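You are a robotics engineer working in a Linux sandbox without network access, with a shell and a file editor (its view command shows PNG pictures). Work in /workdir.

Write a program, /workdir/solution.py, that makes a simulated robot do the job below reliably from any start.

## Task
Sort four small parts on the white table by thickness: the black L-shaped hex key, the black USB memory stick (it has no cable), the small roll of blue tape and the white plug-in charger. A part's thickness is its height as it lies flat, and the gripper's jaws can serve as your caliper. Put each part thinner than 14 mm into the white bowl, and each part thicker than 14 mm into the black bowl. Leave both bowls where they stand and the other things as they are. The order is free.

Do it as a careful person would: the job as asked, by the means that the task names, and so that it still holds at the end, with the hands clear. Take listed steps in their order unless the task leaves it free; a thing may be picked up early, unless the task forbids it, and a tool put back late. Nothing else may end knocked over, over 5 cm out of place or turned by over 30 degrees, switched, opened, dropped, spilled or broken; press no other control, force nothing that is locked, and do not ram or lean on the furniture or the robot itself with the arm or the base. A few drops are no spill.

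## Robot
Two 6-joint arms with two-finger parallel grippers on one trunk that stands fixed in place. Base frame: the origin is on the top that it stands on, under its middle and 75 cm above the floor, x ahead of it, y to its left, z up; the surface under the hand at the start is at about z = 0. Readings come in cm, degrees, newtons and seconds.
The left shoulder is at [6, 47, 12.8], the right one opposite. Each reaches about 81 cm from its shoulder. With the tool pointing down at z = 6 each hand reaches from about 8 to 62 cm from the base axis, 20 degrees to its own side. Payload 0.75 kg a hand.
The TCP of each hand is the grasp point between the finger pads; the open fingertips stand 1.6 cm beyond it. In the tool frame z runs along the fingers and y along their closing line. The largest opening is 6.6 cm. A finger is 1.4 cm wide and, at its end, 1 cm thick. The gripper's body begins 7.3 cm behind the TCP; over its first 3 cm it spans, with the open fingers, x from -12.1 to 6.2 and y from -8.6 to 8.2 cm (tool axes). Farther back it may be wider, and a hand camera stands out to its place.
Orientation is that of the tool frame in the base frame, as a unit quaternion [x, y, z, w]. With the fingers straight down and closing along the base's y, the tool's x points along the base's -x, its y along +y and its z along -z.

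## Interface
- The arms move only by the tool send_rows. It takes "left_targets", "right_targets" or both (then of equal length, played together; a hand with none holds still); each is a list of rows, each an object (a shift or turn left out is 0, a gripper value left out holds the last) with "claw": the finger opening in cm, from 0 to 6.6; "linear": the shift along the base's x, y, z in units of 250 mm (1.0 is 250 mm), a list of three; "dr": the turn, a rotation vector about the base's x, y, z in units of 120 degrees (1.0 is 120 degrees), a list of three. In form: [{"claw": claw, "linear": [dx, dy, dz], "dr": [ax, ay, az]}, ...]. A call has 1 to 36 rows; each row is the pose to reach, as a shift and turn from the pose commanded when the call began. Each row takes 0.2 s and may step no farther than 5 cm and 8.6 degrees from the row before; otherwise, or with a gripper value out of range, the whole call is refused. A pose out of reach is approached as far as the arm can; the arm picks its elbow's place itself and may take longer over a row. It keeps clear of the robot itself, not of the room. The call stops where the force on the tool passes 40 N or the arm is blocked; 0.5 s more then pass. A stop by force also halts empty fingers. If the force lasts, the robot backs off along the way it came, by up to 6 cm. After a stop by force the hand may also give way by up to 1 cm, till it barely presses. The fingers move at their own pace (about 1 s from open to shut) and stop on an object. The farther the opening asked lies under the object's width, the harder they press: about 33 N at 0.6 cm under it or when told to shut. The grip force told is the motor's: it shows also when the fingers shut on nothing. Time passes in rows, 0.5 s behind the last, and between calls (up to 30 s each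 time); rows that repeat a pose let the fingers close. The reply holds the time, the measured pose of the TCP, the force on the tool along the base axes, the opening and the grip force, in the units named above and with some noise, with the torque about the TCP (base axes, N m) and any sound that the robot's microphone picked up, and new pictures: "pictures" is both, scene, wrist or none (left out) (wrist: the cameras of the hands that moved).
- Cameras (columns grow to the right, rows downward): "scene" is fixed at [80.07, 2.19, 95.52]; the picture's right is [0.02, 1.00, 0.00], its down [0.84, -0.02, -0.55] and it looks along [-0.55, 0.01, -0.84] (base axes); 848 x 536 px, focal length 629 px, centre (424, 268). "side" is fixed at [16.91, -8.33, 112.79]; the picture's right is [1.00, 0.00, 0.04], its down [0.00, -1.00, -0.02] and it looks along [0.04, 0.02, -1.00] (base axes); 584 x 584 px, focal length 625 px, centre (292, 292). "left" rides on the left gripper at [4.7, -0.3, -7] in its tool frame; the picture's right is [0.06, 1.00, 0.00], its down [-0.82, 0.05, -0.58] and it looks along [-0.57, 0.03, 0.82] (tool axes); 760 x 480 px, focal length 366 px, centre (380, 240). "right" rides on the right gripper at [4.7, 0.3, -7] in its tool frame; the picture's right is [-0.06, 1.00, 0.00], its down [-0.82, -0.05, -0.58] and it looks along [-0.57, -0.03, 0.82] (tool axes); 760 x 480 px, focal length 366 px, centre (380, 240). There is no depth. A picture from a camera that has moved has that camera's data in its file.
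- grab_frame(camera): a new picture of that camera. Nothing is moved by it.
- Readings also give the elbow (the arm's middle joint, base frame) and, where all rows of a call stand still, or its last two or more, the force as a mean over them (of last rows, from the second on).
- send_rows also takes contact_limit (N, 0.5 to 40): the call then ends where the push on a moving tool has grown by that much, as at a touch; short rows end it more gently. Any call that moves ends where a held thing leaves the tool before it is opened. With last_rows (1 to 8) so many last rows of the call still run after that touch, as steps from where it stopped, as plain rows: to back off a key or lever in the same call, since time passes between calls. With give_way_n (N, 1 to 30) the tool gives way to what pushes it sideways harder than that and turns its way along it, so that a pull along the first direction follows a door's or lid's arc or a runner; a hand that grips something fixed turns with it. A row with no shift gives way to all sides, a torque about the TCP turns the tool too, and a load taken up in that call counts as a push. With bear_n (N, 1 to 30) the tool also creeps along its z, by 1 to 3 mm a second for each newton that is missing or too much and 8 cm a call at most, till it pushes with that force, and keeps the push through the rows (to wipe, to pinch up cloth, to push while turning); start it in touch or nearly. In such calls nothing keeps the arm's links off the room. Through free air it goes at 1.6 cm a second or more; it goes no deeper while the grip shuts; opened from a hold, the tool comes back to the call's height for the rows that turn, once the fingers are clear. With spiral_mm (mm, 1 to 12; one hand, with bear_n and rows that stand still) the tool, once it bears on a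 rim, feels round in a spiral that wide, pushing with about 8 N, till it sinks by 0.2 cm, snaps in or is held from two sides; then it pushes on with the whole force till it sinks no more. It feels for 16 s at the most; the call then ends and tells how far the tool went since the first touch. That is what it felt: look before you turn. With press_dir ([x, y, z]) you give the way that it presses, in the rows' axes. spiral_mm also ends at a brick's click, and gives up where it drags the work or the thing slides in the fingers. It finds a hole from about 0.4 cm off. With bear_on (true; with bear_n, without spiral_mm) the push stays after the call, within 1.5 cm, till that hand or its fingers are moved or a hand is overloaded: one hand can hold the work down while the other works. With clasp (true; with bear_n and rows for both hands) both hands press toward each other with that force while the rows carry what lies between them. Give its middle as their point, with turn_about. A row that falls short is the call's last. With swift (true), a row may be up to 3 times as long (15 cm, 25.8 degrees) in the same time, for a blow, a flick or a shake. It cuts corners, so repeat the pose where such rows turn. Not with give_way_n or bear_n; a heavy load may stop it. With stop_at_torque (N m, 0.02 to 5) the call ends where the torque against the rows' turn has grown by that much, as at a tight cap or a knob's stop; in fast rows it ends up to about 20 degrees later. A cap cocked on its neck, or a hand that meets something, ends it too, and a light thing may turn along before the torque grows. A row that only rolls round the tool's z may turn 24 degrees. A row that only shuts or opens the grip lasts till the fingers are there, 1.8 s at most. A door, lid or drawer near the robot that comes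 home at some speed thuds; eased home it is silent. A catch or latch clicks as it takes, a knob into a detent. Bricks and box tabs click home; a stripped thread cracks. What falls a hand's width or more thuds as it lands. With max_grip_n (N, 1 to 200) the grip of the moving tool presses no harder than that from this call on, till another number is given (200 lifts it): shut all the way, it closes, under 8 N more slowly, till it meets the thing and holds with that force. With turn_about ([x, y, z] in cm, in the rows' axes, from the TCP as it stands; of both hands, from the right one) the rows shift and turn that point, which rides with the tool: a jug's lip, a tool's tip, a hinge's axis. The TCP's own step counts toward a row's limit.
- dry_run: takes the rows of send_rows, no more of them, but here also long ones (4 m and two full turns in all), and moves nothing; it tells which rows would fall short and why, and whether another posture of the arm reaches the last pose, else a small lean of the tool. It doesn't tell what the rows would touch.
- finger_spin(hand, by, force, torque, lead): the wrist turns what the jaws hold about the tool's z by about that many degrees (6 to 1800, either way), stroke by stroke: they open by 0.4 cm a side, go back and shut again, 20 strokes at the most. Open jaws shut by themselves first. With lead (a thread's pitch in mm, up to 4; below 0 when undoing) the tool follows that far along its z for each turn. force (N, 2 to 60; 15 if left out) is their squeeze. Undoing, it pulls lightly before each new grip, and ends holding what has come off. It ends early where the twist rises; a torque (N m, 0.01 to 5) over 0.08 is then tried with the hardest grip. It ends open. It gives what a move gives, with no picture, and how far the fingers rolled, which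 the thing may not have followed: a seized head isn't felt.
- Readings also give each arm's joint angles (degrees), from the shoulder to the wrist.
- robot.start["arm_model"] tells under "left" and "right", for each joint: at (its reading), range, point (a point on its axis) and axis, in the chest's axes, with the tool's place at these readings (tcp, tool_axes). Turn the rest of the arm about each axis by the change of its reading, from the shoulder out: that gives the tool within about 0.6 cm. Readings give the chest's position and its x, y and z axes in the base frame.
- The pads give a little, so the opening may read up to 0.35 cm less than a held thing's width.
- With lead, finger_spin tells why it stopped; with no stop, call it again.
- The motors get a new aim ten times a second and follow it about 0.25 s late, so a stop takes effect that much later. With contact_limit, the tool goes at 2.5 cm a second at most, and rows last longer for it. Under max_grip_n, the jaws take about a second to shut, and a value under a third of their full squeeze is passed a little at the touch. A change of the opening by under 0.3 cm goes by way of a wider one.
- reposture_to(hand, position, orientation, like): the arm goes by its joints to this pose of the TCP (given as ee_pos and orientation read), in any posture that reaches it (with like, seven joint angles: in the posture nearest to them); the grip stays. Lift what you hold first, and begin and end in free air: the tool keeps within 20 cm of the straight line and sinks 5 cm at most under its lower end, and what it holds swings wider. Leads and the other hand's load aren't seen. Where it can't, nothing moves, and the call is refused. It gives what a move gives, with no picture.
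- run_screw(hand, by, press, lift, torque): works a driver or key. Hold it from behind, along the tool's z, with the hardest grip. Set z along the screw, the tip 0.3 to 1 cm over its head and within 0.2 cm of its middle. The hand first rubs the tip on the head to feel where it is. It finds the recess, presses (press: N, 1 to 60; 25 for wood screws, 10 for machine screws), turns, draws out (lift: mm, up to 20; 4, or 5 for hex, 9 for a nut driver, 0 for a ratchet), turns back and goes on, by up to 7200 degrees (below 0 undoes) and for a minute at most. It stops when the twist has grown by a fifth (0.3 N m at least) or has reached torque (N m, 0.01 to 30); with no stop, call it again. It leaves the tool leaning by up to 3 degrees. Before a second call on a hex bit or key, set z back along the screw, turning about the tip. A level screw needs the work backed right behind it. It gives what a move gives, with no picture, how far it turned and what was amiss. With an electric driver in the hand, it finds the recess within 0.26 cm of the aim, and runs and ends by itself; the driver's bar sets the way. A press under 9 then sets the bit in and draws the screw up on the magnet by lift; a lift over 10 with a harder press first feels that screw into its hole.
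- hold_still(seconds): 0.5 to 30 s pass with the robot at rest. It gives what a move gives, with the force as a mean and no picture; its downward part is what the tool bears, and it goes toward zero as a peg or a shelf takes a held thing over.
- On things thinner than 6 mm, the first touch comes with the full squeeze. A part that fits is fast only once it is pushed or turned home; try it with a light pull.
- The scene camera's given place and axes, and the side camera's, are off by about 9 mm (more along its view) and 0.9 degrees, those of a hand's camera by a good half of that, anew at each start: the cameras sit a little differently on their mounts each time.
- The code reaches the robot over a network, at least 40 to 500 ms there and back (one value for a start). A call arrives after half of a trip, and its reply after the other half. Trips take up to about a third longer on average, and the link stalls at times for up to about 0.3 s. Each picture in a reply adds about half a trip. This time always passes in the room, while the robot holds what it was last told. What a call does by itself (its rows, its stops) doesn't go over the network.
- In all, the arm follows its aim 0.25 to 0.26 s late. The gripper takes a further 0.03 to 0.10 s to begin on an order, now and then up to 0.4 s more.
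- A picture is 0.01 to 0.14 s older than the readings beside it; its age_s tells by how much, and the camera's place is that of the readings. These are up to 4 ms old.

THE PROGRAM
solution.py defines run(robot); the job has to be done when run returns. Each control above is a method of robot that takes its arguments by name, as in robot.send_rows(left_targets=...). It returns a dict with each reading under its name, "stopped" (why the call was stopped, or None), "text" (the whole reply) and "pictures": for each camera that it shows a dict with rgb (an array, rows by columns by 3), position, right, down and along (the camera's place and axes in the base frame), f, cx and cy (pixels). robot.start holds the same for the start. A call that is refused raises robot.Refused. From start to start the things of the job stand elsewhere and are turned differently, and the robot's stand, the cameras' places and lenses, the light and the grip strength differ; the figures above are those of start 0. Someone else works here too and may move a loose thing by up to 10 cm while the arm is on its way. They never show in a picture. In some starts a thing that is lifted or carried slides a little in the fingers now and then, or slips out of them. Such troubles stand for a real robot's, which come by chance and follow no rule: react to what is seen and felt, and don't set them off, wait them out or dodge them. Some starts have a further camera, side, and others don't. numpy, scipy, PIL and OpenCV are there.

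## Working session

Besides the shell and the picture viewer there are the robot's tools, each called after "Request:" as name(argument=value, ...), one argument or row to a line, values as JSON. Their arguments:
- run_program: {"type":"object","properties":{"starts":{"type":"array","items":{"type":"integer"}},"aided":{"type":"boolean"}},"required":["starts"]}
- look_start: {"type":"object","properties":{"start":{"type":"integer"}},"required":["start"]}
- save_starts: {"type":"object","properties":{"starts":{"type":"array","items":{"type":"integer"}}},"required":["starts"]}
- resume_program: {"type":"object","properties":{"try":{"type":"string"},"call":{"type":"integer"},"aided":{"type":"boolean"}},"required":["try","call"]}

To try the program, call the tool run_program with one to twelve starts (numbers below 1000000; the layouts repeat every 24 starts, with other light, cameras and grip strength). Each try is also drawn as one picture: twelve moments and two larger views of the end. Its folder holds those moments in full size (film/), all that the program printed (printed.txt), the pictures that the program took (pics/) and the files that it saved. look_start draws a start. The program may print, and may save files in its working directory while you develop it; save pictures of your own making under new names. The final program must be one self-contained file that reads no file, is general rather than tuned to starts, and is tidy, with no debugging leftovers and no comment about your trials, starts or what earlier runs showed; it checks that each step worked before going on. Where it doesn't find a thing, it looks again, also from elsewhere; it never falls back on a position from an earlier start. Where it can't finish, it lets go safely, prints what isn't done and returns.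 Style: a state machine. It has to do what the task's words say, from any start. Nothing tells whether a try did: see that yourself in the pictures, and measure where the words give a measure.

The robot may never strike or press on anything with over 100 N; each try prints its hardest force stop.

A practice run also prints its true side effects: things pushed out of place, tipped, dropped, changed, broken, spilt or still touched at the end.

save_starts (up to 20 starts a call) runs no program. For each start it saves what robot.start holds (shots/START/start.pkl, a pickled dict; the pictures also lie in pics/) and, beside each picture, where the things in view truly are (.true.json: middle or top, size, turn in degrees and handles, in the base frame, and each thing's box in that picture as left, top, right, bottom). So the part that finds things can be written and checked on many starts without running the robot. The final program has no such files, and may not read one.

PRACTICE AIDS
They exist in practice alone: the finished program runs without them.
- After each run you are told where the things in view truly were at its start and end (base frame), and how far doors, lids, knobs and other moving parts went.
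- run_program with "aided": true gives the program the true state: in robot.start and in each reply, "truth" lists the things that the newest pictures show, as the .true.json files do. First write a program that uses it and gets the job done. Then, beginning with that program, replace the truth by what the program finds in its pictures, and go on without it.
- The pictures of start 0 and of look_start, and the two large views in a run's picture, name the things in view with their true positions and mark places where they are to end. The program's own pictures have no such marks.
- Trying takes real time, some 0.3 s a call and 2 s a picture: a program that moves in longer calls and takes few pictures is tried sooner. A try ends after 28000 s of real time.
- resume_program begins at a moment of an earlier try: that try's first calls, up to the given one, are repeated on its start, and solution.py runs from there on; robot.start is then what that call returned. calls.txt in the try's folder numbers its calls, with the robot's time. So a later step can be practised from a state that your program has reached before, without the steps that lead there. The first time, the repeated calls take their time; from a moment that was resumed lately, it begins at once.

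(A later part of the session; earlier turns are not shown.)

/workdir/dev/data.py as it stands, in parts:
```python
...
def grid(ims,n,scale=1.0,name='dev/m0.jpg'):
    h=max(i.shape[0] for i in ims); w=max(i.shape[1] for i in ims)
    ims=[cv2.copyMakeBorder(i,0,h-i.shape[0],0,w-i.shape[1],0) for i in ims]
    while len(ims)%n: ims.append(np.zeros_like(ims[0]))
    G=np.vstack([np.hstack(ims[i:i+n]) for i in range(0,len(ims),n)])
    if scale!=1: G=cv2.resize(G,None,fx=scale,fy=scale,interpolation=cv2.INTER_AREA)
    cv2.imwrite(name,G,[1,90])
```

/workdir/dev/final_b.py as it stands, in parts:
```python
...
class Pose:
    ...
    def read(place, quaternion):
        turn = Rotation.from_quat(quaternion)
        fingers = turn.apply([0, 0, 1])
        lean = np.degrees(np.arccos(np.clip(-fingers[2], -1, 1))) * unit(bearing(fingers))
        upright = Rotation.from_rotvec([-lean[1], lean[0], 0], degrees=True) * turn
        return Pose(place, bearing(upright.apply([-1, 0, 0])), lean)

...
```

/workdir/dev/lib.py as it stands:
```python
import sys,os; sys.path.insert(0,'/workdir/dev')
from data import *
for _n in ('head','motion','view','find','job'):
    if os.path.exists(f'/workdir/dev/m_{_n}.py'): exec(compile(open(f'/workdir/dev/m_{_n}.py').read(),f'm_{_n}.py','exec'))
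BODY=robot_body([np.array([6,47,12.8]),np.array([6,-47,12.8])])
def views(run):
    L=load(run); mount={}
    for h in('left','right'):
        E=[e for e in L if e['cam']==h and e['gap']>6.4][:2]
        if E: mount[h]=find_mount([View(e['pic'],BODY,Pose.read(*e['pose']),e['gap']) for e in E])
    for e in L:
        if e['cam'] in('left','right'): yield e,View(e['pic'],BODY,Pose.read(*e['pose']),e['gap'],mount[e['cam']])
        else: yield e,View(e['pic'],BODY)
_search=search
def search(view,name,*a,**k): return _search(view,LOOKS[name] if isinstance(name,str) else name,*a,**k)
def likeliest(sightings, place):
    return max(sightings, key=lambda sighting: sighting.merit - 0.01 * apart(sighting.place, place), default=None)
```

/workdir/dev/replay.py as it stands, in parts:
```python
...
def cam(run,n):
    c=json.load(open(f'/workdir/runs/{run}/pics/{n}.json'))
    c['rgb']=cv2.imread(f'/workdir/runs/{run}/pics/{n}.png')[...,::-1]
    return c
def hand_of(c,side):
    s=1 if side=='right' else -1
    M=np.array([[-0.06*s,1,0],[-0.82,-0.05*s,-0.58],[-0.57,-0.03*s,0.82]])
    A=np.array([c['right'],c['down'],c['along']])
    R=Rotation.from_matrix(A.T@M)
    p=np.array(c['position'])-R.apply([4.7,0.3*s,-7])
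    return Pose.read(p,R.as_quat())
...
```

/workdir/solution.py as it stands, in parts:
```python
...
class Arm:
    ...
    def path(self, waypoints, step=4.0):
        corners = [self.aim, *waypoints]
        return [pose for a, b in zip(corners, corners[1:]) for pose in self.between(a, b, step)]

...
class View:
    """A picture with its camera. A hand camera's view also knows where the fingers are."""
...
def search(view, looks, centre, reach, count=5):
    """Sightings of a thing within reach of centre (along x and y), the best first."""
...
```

Request:
run_program(
  starts=[2012,2013,2014,2015,2016,2017,2018,2019,2020,2021,2022,2023],
)

```text
start 2012: the program ran to its end; ended at 271 s after 222 calls; force stops 0; side effects: none; picture: runs/046_start2012/film.png
truly, at the start (base frame, cm): usb stick middle [11.7, -0.8, 0.5], turned 112.0 degrees; cereal bowl middle [31.7, -14.0, 3.4], turned 0.0 degrees; usb charger middle [12.3, 21.8, 1.2], turned -9.0 degrees; takeout bowl middle [42.7, 6.5, 3.5], turned -62.0 degrees; insulating tape middle [19.6, 4.1, 1.0], turned -136.0 degrees; hex key middle [5.8, -20.6, 0.3], turned 130.0 degrees; onion middle [46.7, -20.0, 3.9], turned 10.0 degrees; banana middle [44.5, 24.2, 1.6]; marker pen middle [25.7, -38.0, 0.9], turned 0.0 degrees; paper cup middle [60.7, -18.0, 5.6], turned 0.0 degrees; chilli middle [40.9, 32.8, 0.9], turned 0.0 degrees; dinner plate middle [53.7, -40.0, 1.3], turned 0.0 degrees
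truly, at the end (base frame, cm): usb stick middle [31.6, -13.9, 1.3], turned 46.0 degrees; cereal bowl middle [31.7, -14.0, 3.4], turned 0.0 degrees; usb charger middle [42.8, 6.2, 1.6], turned -46.0 degrees; takeout bowl middle [42.7, 6.5, 3.5], turned -62.0 degrees; insulating tape middle [42.7, 7.0, 3.8], turned -119.0 degrees; hex key middle [30.8, -13.9, 2.6], turned 56.0 degrees; potato middle [29.9, 55.9, 2.6], turned 70.0 degrees; raisin bagel middle [41.0, 44.3, 1.9]; marker pen middle [25.7, -38.0, 0.9], turned 0.0 degrees; chilli middle [40.9, 32.8, 0.9], turned 0.0 degrees; wide usb plug middle [24.6, 68.8, 0.3], turned -140.0 degrees; dinner plate middle [53.7, -40.0, 1.3], turned 0.0 degrees; banana middle [44.5, 24.2, 1.6]; onion middle [46.7, -20.0, 3.9], turned 10.0 degrees
charger: 23 mm thick, for the black bowl
tape: 19 mm thick, for the black bowl
USB stick: 8 mm thick, for the white bowl
hex key: 5 mm thick, for the white bowl
all four parts are sorted

start 2013: the program ran to its end; ended at 362 s after 270 calls; force stops 0; side effects: none; picture: runs/046_start2013/film.png
truly, at the start (base frame, cm): usb stick middle [17.4, -20.7, 0.5], turned 53.0 degrees; cereal bowl middle [38.0, -32.2, 3.4], turned -83.0 degrees; usb charger middle [13.7, -0.4, 1.2], turned 85.0 degrees; takeout bowl middle [51.8, -5.1, 3.5], turned -143.0 degrees; insulating tape middle [9.0, -10.6, 1.0], turned 45.0 degrees; hex key middle [22.8, -35.7, 0.3], turned -179.0 degrees; potato middle [29.9, 45.9, 2.6], turned 70.0 degrees; wide usb plug middle [24.6, 58.8, 0.3], turned -140.0 degrees; raisin bagel middle [41.0, 34.3, 1.9]; chilli middle [40.9, 22.8, 0.9], turned 0.0 degrees; marker pen middle [32.0, -53.6, 0.9], turned 0.0 degrees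; cross screwdriver middle [31.0, 76.0, 1.5], turned 8.0 degrees; onion middle [53.0, -35.6, 3.9], turned 10.0 degrees; long usb cable middle [53.8, 67.0, 0.2]
truly, at the end (base frame, cm): usb stick middle [37.7, -31.2, 1.3], turned 25.0 degrees; cereal bowl middle [37.9, -32.2, 3.4], turned -83.0 degrees; usb charger middle [50.7, -5.3, 1.6], turned -113.0 degrees; takeout bowl middle [51.8, -5.1, 3.5], turned -143.0 degrees; insulating tape middle [50.6, -4.6, 3.8], turned 2.0 degrees; hex key middle [38.9, -33.4, 2.9], turned -148.0 degrees; potato middle [29.9, 45.9, 2.6], turned 70.0 degrees; marker pen middle [32.0, -53.6, 0.9], turned 0.0 degrees; wide usb plug middle [24.6, 58.8, 0.3], turned -140.0 degrees; raisin bagel middle [41.0, 34.3, 1.9]; onion middle [53.0, -35.6, 3.9], turned 10.0 degrees; chilli middle [40.9, 22.8, 0.9], turned 0.0 degrees; cross screwdriver middle [31.0, 76.0, 1.5], turned 8.0 degrees; dinner plate middle [60.0, -55.6, 1.3], turned 0.0 degrees; long usb cable middle [53.8, 67.0, 0.2]; banana middle [44.5, 14.2, 1.6]
approach: the charger is no longer in sight
charger: 23 mm thick, for the black bowl
carry: a move ended early: stopped in row 5 (right hand): the held thing left the tool; the commanded pose is now the measured one
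tape: 18 mm thick, for the black bowl
USB stick: 8 mm thick, for the white bowl
hex key: 5 mm thick, for the white bowl
all four parts are sorted

start 2014: the program ran to its end; ended at 283 s after 231 calls; force stops 0; side effects: none; picture: runs/046_start2014/film.png
truly, at the start (base frame, cm): usb stick middle [8.8, -20.9, 0.5], turned 41.0 degrees; cereal bowl middle [35.0, -20.1, 3.4], turned 178.0 degrees; usb charger middle [19.5, 3.8, 1.2], turned -90.0 degrees; takeout bowl middle [42.5, 1.0, 3.5], turned 17.0 degrees; insulating tape middle [12.4, -4.9, 1.0], turned -134.0 degrees; hex key middle [15.9, -36.1, 0.3], turned 86.0 degrees; potato middle [29.9, 50.9, 2.6], turned 70.0 degrees; raisin bagel middle [41.0, 39.3, 1.9]; wide usb plug middle [24.6, 63.8, 0.3], turned -140.0 degrees; marker pen middle [28.0, -43.0, 0.9], turned 0.0 degrees; chilli middle [40.9, 27.8, 0.9], turned 0.0 degrees; onion middle [49.0, -25.0, 3.9], turned 10.0 degrees; banana middle [44.5, 19.2, 1.6]
truly, at the end (base frame, cm): usb stick middle [35.3, -20.0, 1.3], turned 40.0 degrees; cereal bowl middle [35.0, -20.1, 3.4], turned 178.0 degrees; usb charger middle [50.2, -4.9, 1.6], turned -46.0 degrees; takeout bowl middle [49.4, -4.0, 3.5], turned 17.0 degrees; insulating tape middle [49.1, -4.2, 3.8], turned -152.0 degrees; hex key middle [35.6, -21.0, 2.7], turned 59.0 degrees; marker pen middle [28.0, -43.0, 0.9], turned 0.0 degrees; potato middle [29.9, 50.9, 2.6], turned 70.0 degrees; raisin bagel middle [41.0, 39.3, 1.9]; dinner plate middle [56.0, -45.0, 1.3], turned 0.0 degrees; onion middle [49.0, -25.0, 3.9], turned 10.0 degrees; chilli middle [40.9, 27.8, 0.9], turned 0.0 degrees; banana middle [44.5, 19.2, 1.6]
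charger: 23 mm thick, for the black bowl
tape: 18 mm thick, for the black bowl
USB stick: 8 mm thick, for the white bowl
hex key: 5 mm thick, for the white bowl
all four parts are sorted

start 2015: the program ran to its end; ended at 342 s after 222 calls; force stops 0; side effects: none; picture: runs/046_start2015/film.png
truly, at the start (base frame, cm): usb stick middle [13.7, -13.7, 0.5], turned 139.0 degrees; cereal bowl middle [33.2, -24.9, 3.4], turned 7.0 degrees; usb charger middle [11.1, 1.0, 1.2], turned -154.0 degrees; takeout bowl middle [46.8, 2.7, 3.5], turned -171.0 degrees; insulating tape middle [24.1, -5.3, 1.0], turned 119.0 degrees; hex key middle [18.6, -31.9, 0.3], turned 122.0 degrees; potato middle [29.9, 55.9, 2.6], turned 70.0 degrees; raisin bagel middle [41.0, 44.3, 1.9]; marker pen middle [32.0, -41.0, 0.9], turned 0.0 degrees; chilli middle [40.9, 32.8, 0.9], turned 0.0 degrees; wide usb plug middle [24.6, 68.8, 0.3], turned -140.0 degrees; onion middle [53.0, -23.0, 3.9], turned 10.0 degrees; banana middle [44.5, 24.2, 1.6]
truly, at the end (base frame, cm): usb stick middle [33.6, -24.7, 1.3], turned 39.0 degrees; cereal bowl middle [33.2, -24.9, 3.4], turned 7.0 degrees; usb charger middle [46.5, 2.9, 1.6], turned 129.0 degrees; takeout bowl middle [46.8, 2.7, 3.5], turned -171.0 degrees; insulating tape middle [46.0, 2.6, 3.8], turned 102.0 degrees; hex key middle [34.2, -26.2, 2.9], turned 44.0 degrees; potato middle [29.9, 55.9, 2.6], turned 70.0 degrees; marker pen middle [32.0, -41.0, 0.9], turned 0.0 degrees; raisin bagel middle [41.0, 44.3, 1.9]; chilli middle [40.9, 32.8, 0.9], turned 0.0 degrees; wide usb plug middle [24.6, 68.8, 0.3], turned -140.0 degrees; banana middle [44.5, 24.2, 1.6]; dinner plate middle [60.0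, -43.0, 1.3], turned 0.0 degrees; onion middle [53.0, -23.0, 3.9], turned 10.0 degrees
charger: 24 mm thick, for the black bowl
tape: 19 mm thick, for the black bowl
USB stick: 9 mm thick, for the white bowl
hex key: 5 mm thick, for the white bowl
all four parts are sorted

start 2016: the program ran to its end; ended at 281 s after 232 calls; force stops 0; side effects: none; picture: runs/046_start2016/film.png
truly, at the start (base frame, cm): usb stick middle [12.7, -24.9, 0.5], turned -52.0 degrees; cereal bowl middle [32.3, -24.8, 3.4], turned -9.0 degrees; usb charger middle [22.4, -5.9, 1.2], turned -150.0 degrees; takeout bowl middle [46.2, -4.1, 3.5], turned 100.0 degrees; insulating tape middle [5.9, -12.7, 1.0], turned -40.0 degrees; hex key middle [17.6, -36.8, 0.3], turned -45.0 degrees; potato middle [29.9, 45.9, 2.6], turned 70.0 degrees; wide usb plug middle [24.6, 58.8, 0.3], turned -140.0 degrees; raisin bagel middle [41.0, 34.3, 1.9]; marker pen middle [25.7, -48.0, 0.9], turned 0.0 degrees; onion middle [46.7, -30.0, 3.9], turned 10.0 degrees; chilli middle [40.9, 22.8, 0.9], turned 0.0 degrees; cross screwdriver middle [31.0, 76.0, 1.5], turned 8.0 degrees; long usb cable middle [53.8, 67.0, 0.2]
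truly, at the end (base frame, cm): usb stick middle [31.8, -24.8, 1.3], turned -132.0 degrees; cereal bowl middle [32.3, -24.8, 3.4], turned -9.0 degrees; usb charger middle [47.1, -2.2, 1.6], turned 54.0 degrees; takeout bowl middle [46.1, -4.1, 3.5], turned 100.0 degrees; insulating tape middle [45.7, -3.6, 3.8], turned -81.0 degrees; hex key middle [32.8, -23.3, 2.9], turned -35.0 degrees; potato middle [29.9, 45.9, 2.6], turned 70.0 degrees; marker pen middle [25.7, -48.0, 0.9], turned 0.0 degrees; wide usb plug middle [24.6, 58.8, 0.3], turned -140.0 degrees; raisin bagel middle [41.0, 34.3, 1.9]; onion middle [46.7, -30.0, 3.9], turned 10.0 degrees; dinner plate middle [53.7, -50.0, 1.3], turned 0.0 degrees; chilli middle [40.9, 22.8, 0.9], turned 0.0 degrees; cross screwdriver middle [31.0, 76.0, 1.5], turned 8.0 degrees; long usb cable middle [53.8, 67.0, 0.2]; paper cup middle [60.7, -28.0, 5.6], turned 0.0 degrees
approach: the charger is no longer in sight
charger: 23 mm thick, for the black bowl
tape: 19 mm thick, for the black bowl
USB stick: 9 mm thick, for the white bowl
hex key: 4 mm thick, for the white bowl
all four parts are sorted

start 2017: the program ran to its end; ended at 360 s after 231 calls; force stops 0; side effects: none; picture: runs/046_start2017/film.png
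truly, at the start (base frame, cm): usb stick middle [27.0, -16.5, 0.5], turned 18.0 degrees; cereal bowl middle [43.2, -17.1, 3.4], turned -176.0 degrees; usb charger middle [27.0, 15.6, 1.2], turned -70.0 degrees; takeout bowl middle [42.4, 7.6, 3.5], turned 83.0 degrees; insulating tape middle [18.9, 2.3, 1.0], turned 136.0 degrees; hex key middle [23.3, -27.9, 0.3], turned 55.0 degrees; banana middle [44.5, 24.2, 1.6]; chilli middle [40.9, 32.8, 0.9], turned 0.0 degrees; marker pen middle [36.0, -38.0, 0.9], turned 0.0 degrees; onion middle [57.0, -20.0, 3.9], turned 10.0 degrees; raisin bagel middle [41.0, 44.3, 1.9]
truly, at the end (base frame, cm): usb stick middle [42.5, -16.4, 1.3], turned 51.0 degrees; cereal bowl middle [43.2, -17.1, 3.4], turned -176.0 degrees; usb charger middle [43.3, 7.6, 1.6], turned -47.0 degrees; takeout bowl middle [42.4, 7.6, 3.5], turned 83.0 degrees; insulating tape middle [42.3, 8.1, 3.8], turned 163.0 degrees; hex key middle [43.7, -19.2, 3.3], turned 30.0 degrees; raisin bagel middle [41.0, 44.3, 1.9]; marker pen middle [36.0, -38.0, 0.9], turned 0.0 degrees; chilli middle [40.9, 32.8, 0.9], turned 0.0 degrees; banana middle [44.5, 24.2, 1.6]; dinner plate middle [64.0, -40.0, 1.3], turned 0.0 degrees
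charger: 24 mm thick, for the black bowl
tape: 19 mm thick, for the black bowl
USB stick: 9 mm thick, for the white bowl
hex key: 5 mm thick, for the white bowl
all four parts are sorted

start 2018: the program ran to its end; ended at 278 s after 220 calls; force stops 0; side effects: none; picture: runs/046_start2018/film.png
truly, at the start (base frame, cm): usb stick middle [11.8, -1.9, 0.5], turned 73.0 degrees; cereal bowl middle [24.9, -14.2, 3.4], turned 73.0 degrees; usb charger middle [13.5, 18.6, 1.2], turned -159.0 degrees; takeout bowl middle [40.2, 8.3, 3.5], turned -3.0 degrees; insulating tape middle [10.5, 7.3, 1.0], turned -120.0 degrees; hex key middle [10.5, -19.4, 0.3], turned -91.0 degrees; banana middle [44.5, 24.2, 1.6]; onion middle [49.2, -20.0, 3.9], turned 10.0 degrees; chilli middle [40.9, 32.8, 0.9], turned 0.0 degrees; marker pen middle [28.2, -38.0, 0.9], turned 0.0 degrees; paper cup middle [63.2, -18.0, 5.6], turned 0.0 degrees; raisin bagel middle [41.0, 44.3, 1.9]; dinner plate middle [56.2, -40.0, 1.3], turned 0.0 degrees
truly, at the end (base frame, cm): usb stick middle [24.3, -13.7, 1.3], turned 61.0 degrees; cereal bowl middle [24.9, -14.2, 3.4], turned 73.0 degrees; usb charger middle [40.5, 7.8, 1.6], turned -46.0 degrees; takeout bowl middle [40.2, 8.3, 3.5], turned -3.0 degrees; insulating tape middle [40.2, 8.9, 3.8], turned -80.0 degrees; hex key middle [26.2, -14.2, 2.7], turned -107.0 degrees; potato middle [29.9, 55.9, 2.6], turned 70.0 degrees; marker pen middle [28.2, -38.0, 0.9], turned 0.0 degrees; raisin bagel middle [41.0, 44.3, 1.9]; chilli middle [40.9, 32.8, 0.9], turned 0.0 degrees; dinner plate middle [56.2, -40.0, 1.3], turned 0.0 degrees; banana middle [44.5, 24.2, 1.6]; onion middle [49.2, -20.0, 3.9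], turned 10.0 degrees
charger: 24 mm thick, for the black bowl
tape: 19 mm thick, for the black bowl
USB stick: 9 mm thick, for the white bowl
hex key: 5 mm thick, for the white bowl
all four parts are sorted

start 2019: the program ran to its end; ended at 291 s after 222 calls; force stops 0; side effects: none; picture: runs/046_start2019/film.png
truly, at the start (base frame, cm): usb stick middle [12.4, -19.0, 0.5], turned 71.0 degrees; cereal bowl middle [34.2, -29.0, 3.4], turned 59.0 degrees; usb charger middle [13.3, 5.2, 1.2], turned 19.0 degrees; takeout bowl middle [43.0, 7.8, 3.5], turned 14.0 degrees; insulating tape middle [24.2, 0.1, 1.0], turned -118.0 degrees; hex key middle [13.6, -27.7, 0.3], turned -150.0 degrees; raisin bagel middle [41.0, 44.3, 1.9]; marker pen middle [32.0, -41.6, 0.9], turned 0.0 degrees; potato middle [29.9, 55.9, 2.6], turned 70.0 degrees; chilli middle [40.9, 32.8, 0.9], turned 0.0 degrees; banana middle [44.5, 24.2, 1.6]; onion middle [53.0, -23.6, 3.9], turned 10.0 degrees; dinner plate middle [60.0, -43.6, 1.3], turned 0.0 degrees; wide usb plug middle [24.6, 68.8, 0.3], turned -140.0 degrees; long usb cable middle [53.8, 77.0, 0.2]; paper cup middle [67.0, -21.6, 5.6], turned 0.0 degrees
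truly, at the end (base frame, cm): usb stick middle [34.6, -28.9, 1.3], turned 33.0 degrees; cereal bowl middle [34.2, -29.0, 3.4], turned 59.0 degrees; usb charger middle [44.0, 7.7, 1.6], turned -48.0 degrees; takeout bowl middle [43.0, 7.8, 3.5], turned 14.0 degrees; insulating tape middle [43.2, 8.4, 3.8], turned -94.0 degrees; hex key middle [33.4, -28.0, 2.9], turned -138.0 degrees; potato middle [29.9, 55.9, 2.6], turned 70.0 degrees; marker pen middle [32.0, -41.6, 0.9], turned 0.0 degrees; raisin bagel middle [41.0, 44.3, 1.9]; chilli middle [40.9, 32.8, 0.9], turned 0.0 degrees; wide usb plug middle [24.6, 68.8, 0.3], turned -140.0 degrees; banana middle [44.5, 24.2, 1.6]; dinner plate middle [60.0, -43.6, 1.3], turned 0.0 degrees; onion middle [53.0, -23.6, 3.9], turned 10.0 degrees
charger: 24 mm thick, for the black bowl
tape: 18 mm thick, for the black bowl
USB stick: 8 mm thick, for the white bowl
hex key: 5 mm thick, for the white bowl
all four parts are sorted

start 2020: the program ran to its end; ended at 285 s after 224 calls; force stops 0; side effects: none; picture: runs/046_start2020/film.png
truly, at the start (base frame, cm): usb stick middle [13.3, -18.6, 0.5], turned 100.0 degrees; cereal bowl middle [31.2, -25.8, 3.4], turned 87.0 degrees; usb charger middle [14.0, 0.4, 1.2], turned 137.0 degrees; takeout bowl middle [43.6, -2.1, 3.5], turned 99.0 degrees; insulating tape middle [18.6, -8.9, 1.0], turned 69.0 degrees; hex key middle [11.8, -35.1, 0.3], turned 14.0 degrees; potato middle [29.9, 50.9, 2.6], turned 70.0 degrees; raisin bagel middle [41.0, 39.3, 1.9]; marker pen middle [27.2, -43.0, 0.9], turned 0.0 degrees; wide usb plug middle [24.6, 63.8, 0.3], turned -140.0 degrees; onion middle [48.2, -25.0, 3.9], turned 10.0 degrees;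 chilli middle [40.9, 27.8, 0.9], turned 0.0 degrees; banana middle [44.5, 19.2, 1.6]; dinner plate middle [55.2, -45.0, 1.3], turned 0.0 degrees
truly, at the end (base frame, cm): usb stick middle [31.5, -25.4, 1.3], turned 39.0 degrees; cereal bowl middle [31.2, -25.8, 3.4], turned 87.0 degrees; usb charger middle [43.2, -3.4, 1.6], turned -131.0 degrees; takeout bowl middle [43.6, -2.1, 3.5], turned 99.0 degrees; insulating tape middle [43.2, -2.6, 3.8], turned 51.0 degrees; hex key middle [31.7, -24.5, 2.7], turned -40.0 degrees; potato middle [29.9, 50.9, 2.6], turned 70.0 degrees; marker pen middle [27.2, -43.0, 0.9], turned 0.0 degrees; raisin bagel middle [41.0, 39.3, 1.9]; wide usb plug middle [24.6, 63.8, 0.3], turned -140.0 degrees; chilli middle [40.9, 27.8, 0.9], turned 0.0 degrees; dinner plate middle [55.2, -45.0, 1.3], turned 0.0 degrees; onion middle [48.2, -25.0, 3.9], turned 10.0 degrees; banana middle [44.5, 19.2, 1.6]; cross screwdriver middle [31.0, 81.0, 1.5], turned 8.0 degrees; long usb cable middle [53.8, 72.0, 0.2]
approach: the charger is no longer in sight
charger: 23 mm thick, for the black bowl
tape: 19 mm thick, for the black bowl
USB stick: 9 mm thick, for the white bowl
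hex key: 5 mm thick, for the white bowl
all four parts are sorted

start 2021: the program ran to its end; ended at 330 s after 241 calls; force stops 0; side effects: none; picture: runs/046_start2021/film.png
truly, at the start (base frame, cm): usb stick middle [18.5, -14.9, 0.5], turned -95.0 degrees; cereal bowl middle [30.8, -14.0, 3.4], turned 0.0 degrees; usb charger middle [9.1, 7.9, 1.2], turned -40.0 degrees; takeout bowl middle [39.0, 8.7, 3.5], turned -151.0 degrees; insulating tape middle [9.6, -5.1, 1.0], turned 85.0 degrees; hex key middle [17.0, -32.0, 0.3], turned -167.0 degrees; marker pen middle [24.8, -38.0, 0.9], turned 0.0 degrees; onion middle [45.8, -20.0, 3.9], turned 10.0 degrees; banana middle [44.5, 24.2, 1.6]; dinner plate middle [52.8, -40.0, 1.3], turned 0.0 degrees; chilli middle [40.9, 32.8, 0.9], turned 0.0 degrees; paper cup middle [59.8, -18.0, 5.6], turned 0.0 degrees
truly, at the end (base frame, cm): usb stick middle [30.8, -14.5, 1.3], turned -128.0 degrees; cereal bowl middle [30.8, -14.0, 3.4], turned 0.0 degrees; usb charger middle [38.8, 9.0, 1.6], turned 130.0 degrees; takeout bowl middle [39.0, 8.7, 3.5], turned -151.0 degrees; insulating tape middle [38.9, 8.6, 3.8], turned 108.0 degrees; hex key middle [32.2, -15.0, 2.9], turned -112.0 degrees; potato middle [29.9, 55.9, 2.6], turned 70.0 degrees; marker pen middle [24.8, -38.0, 0.9], turned 0.0 degrees; raisin bagel middle [41.0, 44.3, 1.9]; chilli middle [40.9, 32.8, 0.9], turned 0.0 degrees; dinner plate middle [52.8, -40.0, 1.3], turned 0.0 degrees; banana middle [44.5, 24.2, 1.6]; onion middle [45.8, -20.0, 3.9], turned 10.0 degrees
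approach: the charger is no longer in sight
charger: 24 mm thick, for the black bowl
tape: 19 mm thick, for the black bowl
USB stick: 9 mm thick, for the white bowl
hex key: 4 mm thick, for the white bowl
all four parts are sorted

start 2022: the program ran to its end; ended at 326 s after 226 calls; force stops 0; side effects: none; picture: runs/046_start2022/film.png
truly, at the start (base frame, cm): usb stick middle [22.4, -8.5, 0.5], turned -151.0 degrees; cereal bowl middle [40.8, -18.5, 3.4], turned 0.0 degrees; usb charger middle [18.0, 15.3, 1.2], turned 169.0 degrees; takeout bowl middle [52.0, 8.6, 3.5], turned -20.0 degrees; insulating tape middle [31.9, -0.2, 1.0], turned 118.0 degrees; hex key middle [13.6, -18.2, 0.3], turned 11.0 degrees; banana middle [44.5, 24.2, 1.6]; marker pen middle [35.1, -38.0, 0.9], turned 0.0 degrees; chilli middle [40.9, 32.8, 0.9], turned 0.0 degrees; onion middle [56.1, -20.0, 3.9], turned 10.0 degrees; raisin bagel middle [41.0, 44.3, 1.9]; paper cup middle [70.1, -18.0, 5.6], turned 0.0 degrees
truly, at the end (base frame, cm): usb stick middle [40.6, -18.5, 1.3], turned -137.0 degrees; cereal bowl middle [40.8, -18.5, 3.4], turned 0.0 degrees; usb charger middle [50.8, 11.1, 1.6], turned 145.0 degrees; takeout bowl middle [51.9, 9.4, 3.5], turned -23.0 degrees; insulating tape middle [52.1, 10.2, 3.8], turned 124.0 degrees; hex key middle [40.5, -17.5, 2.7], turned 36.0 degrees; potato middle [29.9, 55.9, 2.6], turned 70.0 degrees; raisin bagel middle [41.0, 44.3, 1.9]; marker pen middle [35.1, -38.0, 0.9], turned 0.0 degrees; chilli middle [40.9, 32.8, 0.9], turned 0.0 degrees; wide usb plug middle [24.6, 68.8, 0.3], turned -140.0 degrees; banana middle [44.5, 24.2, 1.6]; dinner plate middle [63.1, -40.0, 1.3], turned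 0.0 degrees; onion middle [56.1, -20.0, 3.9], turned 10.0 degrees
charger: 23 mm thick, for the black bowl
tape: 18 mm thick, for the black bowl
USB stick: 9 mm thick, for the white bowl
hex key: 5 mm thick, for the white bowl
all four parts are sorted

start 2023: the program ran to its end; ended at 285 s after 220 calls; force stops 0; side effects: none; picture: runs/046_start2023/film.png
truly, at the start (base frame, cm): usb stick middle [9.9, -2.5, 0.5], turned 90.0 degrees; cereal bowl middle [28.3, -15.4, 3.4], turned 96.0 degrees; usb charger middle [22.6, 16.3, 1.2], turned -11.0 degrees; takeout bowl middle [39.1, 7.4, 3.5], turned -81.0 degrees; insulating tape middle [16.9, 3.9, 1.0], turned -75.0 degrees; hex key middle [15.5, -21.3, 0.3], turned 72.0 degrees; banana middle [44.5, 24.2, 1.6]; onion middle [49.3, -20.0, 3.9], turned 10.0 degrees; marker pen middle [28.3, -38.0, 0.9], turned 0.0 degrees; chilli middle [40.9, 32.8, 0.9], turned 0.0 degrees; paper cup middle [63.3, -18.0, 5.6], turned 0.0 degrees; raisin bagel middle [41.0, 44.3, 1.9]; dinner plate middle [56.3, -40.0, 1.3], turned 0.0 degrees
truly, at the end (base frame, cm): usb stick middle [28.6, -15.1, 1.3], turned 54.0 degrees; cereal bowl middle [28.3, -15.4, 3.4], turned 96.0 degrees; usb charger middle [39.5, 7.6, 1.6], turned -52.0 degrees; takeout bowl middle [39.1, 7.4, 3.5], turned -81.0 degrees; insulating tape middle [38.5, 8.8, 3.8], turned -62.0 degrees; hex key middle [28.0, -15.4, 2.6], turned 51.0 degrees; potato middle [29.9, 55.9, 2.6], turned 70.0 degrees; marker pen middle [28.3, -38.0, 0.9], turned 0.0 degrees; raisin bagel middle [41.0, 44.3, 1.9]; chilli middle [40.9, 32.8, 0.9], turned 0.0 degrees; wide usb plug middle [24.6, 68.8, 0.3], turned -140.0 degrees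; dinner plate middle [56.3, -40.0, 1.3], turned 0.0 degrees; banana middle [44.5, 24.2, 1.6]; onion middle [49.3, -20.0, 3.9], turned 10.0 degrees
charger: 24 mm thick, for the black bowl
tape: 19 mm thick, for the black bowl
USB stick: 8 mm thick, for the white bowl
hex key: 5 mm thick, for the white bowl
all four parts are sorted
```

View /workdir/runs/046_start2014/film.png

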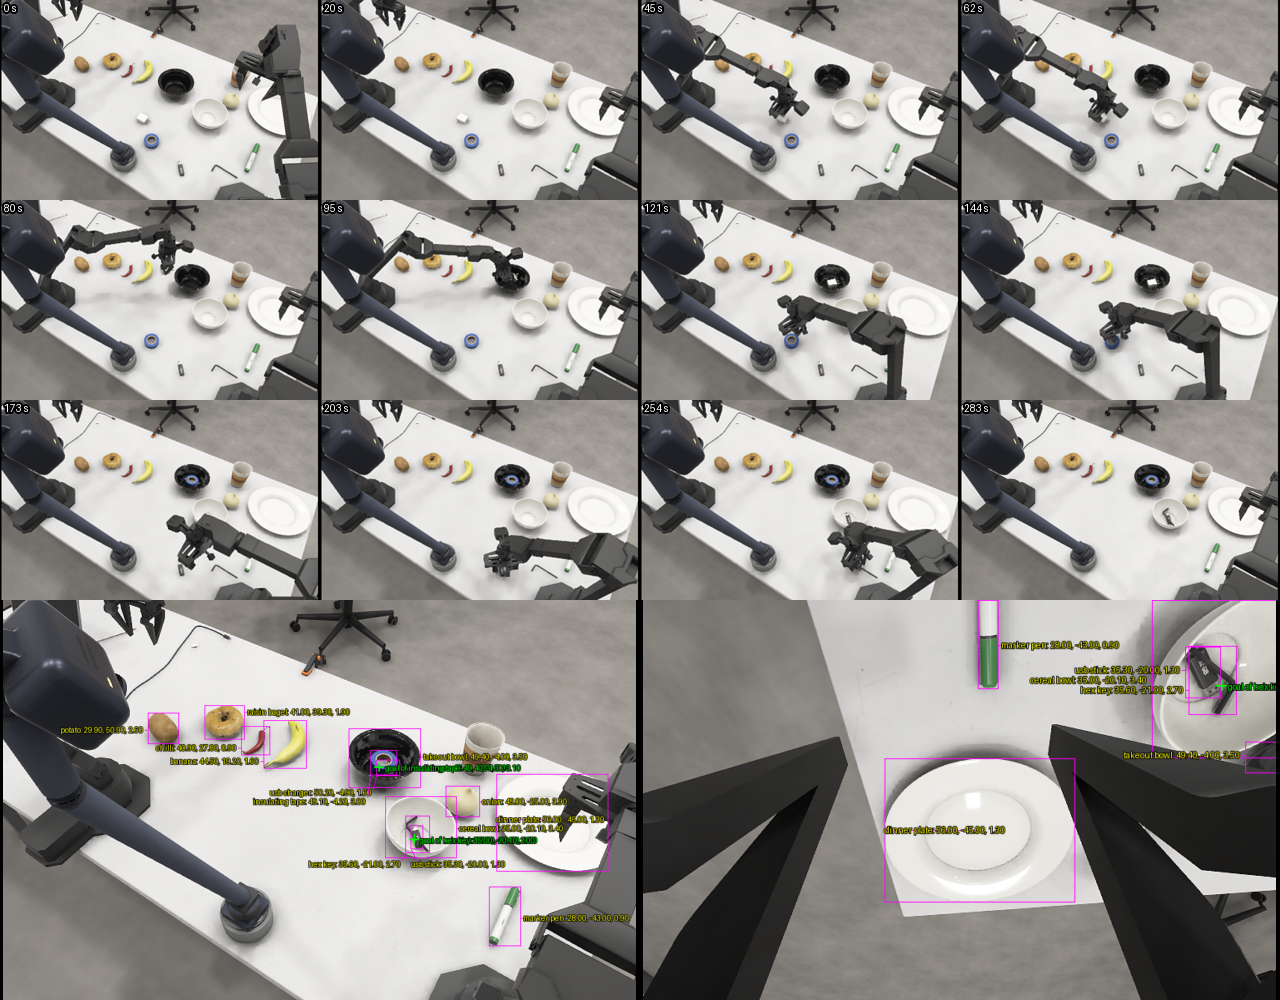

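View /workdir/runs/045_start2010/film.png

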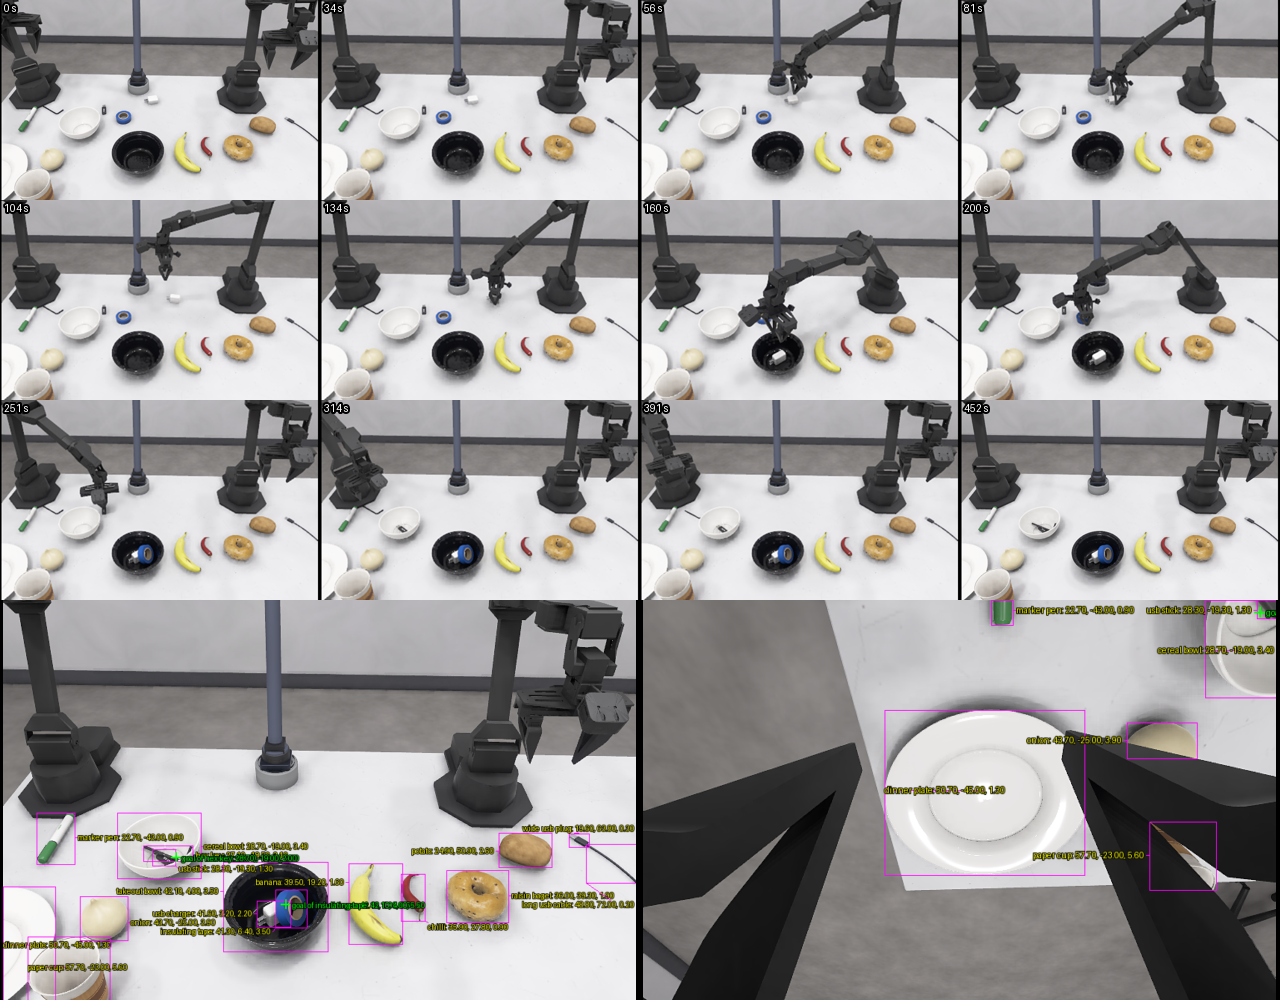

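```bash
cd /workdir/dev && python3 - <<'E'
from replay import *
import glob,os
run='046_start2014'
names=sorted(os.path.basename(f)[:-4] for f in glob.glob(f'/workdir/runs/{run}/pics/*.png'))
ims=[]
for n in names[4:19]:
    c=cam(run,n); side=n.split('_')[1]; txt=n
    if side in('left','right'):
        P=hand_of(c,side); v=View(c,BODY,P,6.6)
        f=search(v,'black bowl',np.array([45,-1.]),14)
        txt+=' tcp %s'%P.place.round(0)
        print(n,'tcp',P.place.round(1),[(x.place.round(1).tolist(),round(x.score,2),round(float(x.seen),2)) for x in f[:1]])
    im=cv2.resize(c['rgb'][...,::-1].copy(),(380,240)); cv2.putText(im,txt,(4,16),0,.5,(0,0,255),1); ims.append(im)
grid(ims,4,1.0,'/tmp/g2014.jpg')
E
cd /workdir; md5sum solution.py runs/046_start2023/solution.py
```

```text
002_left tcp [30.  47.  27.8] []
005_right tcp [ 30.1 -47.3  27.9] []
012_right tcp [ 31.9 -21.9  16. ] [([41.5, -1.3], 0.94, 0.69)]
017_left tcp [39.7  5.8 15.5] [([43.9, -1.0], 0.83, 0.71)]
021_left tcp [18.1  9.9 14.9] [([43.8, -2.7], 0.09, 0.27)]
024_left tcp [19.1  5.1 11.1] []
027_left tcp [19.   3.1  6.6] []
045_left tcp [19.   3.1  6.6] []
065_left tcp [18.8  4.2  3.5] []
069_left tcp [38.7  4.2 15.5] [([52.5, -7.6], 0.52, 0.85)]
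073_left tcp [37.2  4.4 15.6] [([52.6, -5.3], 0.55, 0.62)]
814a447db104c1f8a93144d56702ec05  solution.py
814a447db104c1f8a93144d56702ec05  runs/046_start2023/solution.py
```

View /tmp/g2014.jpg

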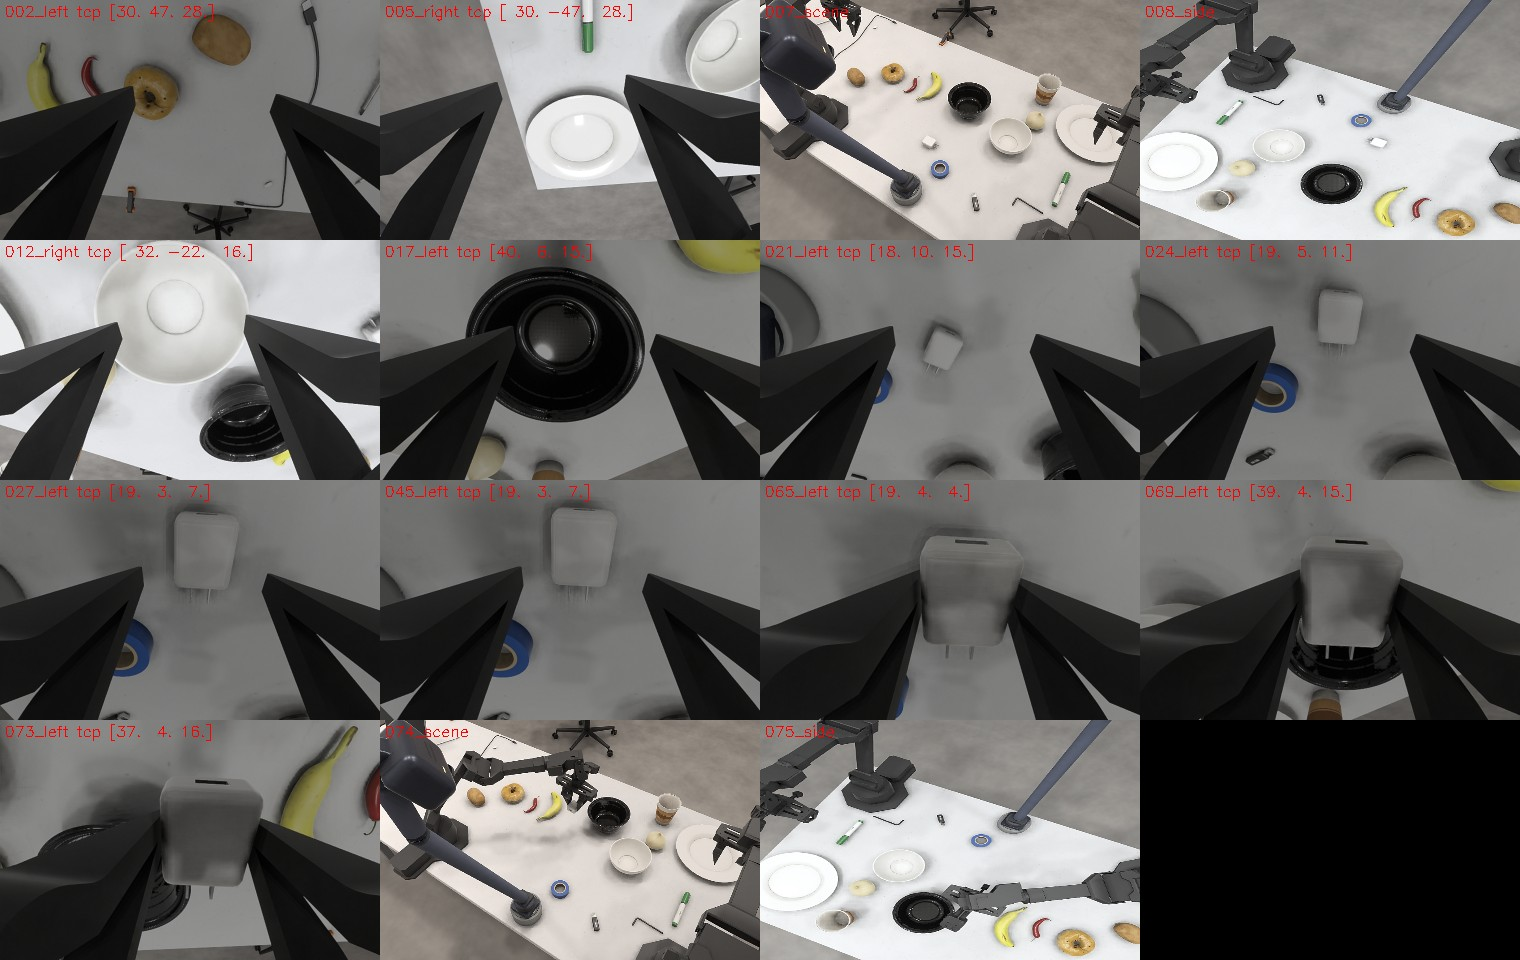

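```bash
cd /workdir && md5sum solution.py dev/final_b.py && wc -l solution.py && python3 -c "import ast;ast.parse(open('solution.py').read());print('parses')" && echo '--- file access / aids:' && grep -nE "\bopen\(|pickle|truth|imread|imwrite|np\.load|np\.save|\.true\.json" solution.py; echo '--- imports:'; grep -nE "^(import|from) " solution.py; echo '--- newest tries:'; ls -dt */ | head -8
```

```text
814a447db104c1f8a93144d56702ec05  solution.py
814a447db104c1f8a93144d56702ec05  dev/final_b.py
1519 solution.py
parses
--- file access / aids:
--- imports:
6:import heapq
7:import itertools
8:from collections import Counter
9:from dataclasses import dataclass, field
10:from enum import Enum, auto
12:import cv2
13:import numpy as np
14:from scipy import fft, ndimage
15:from scipy.spatial.transform import Rotation
--- newest tries:
runs/
dev/
shots/
pics/
start0/
```

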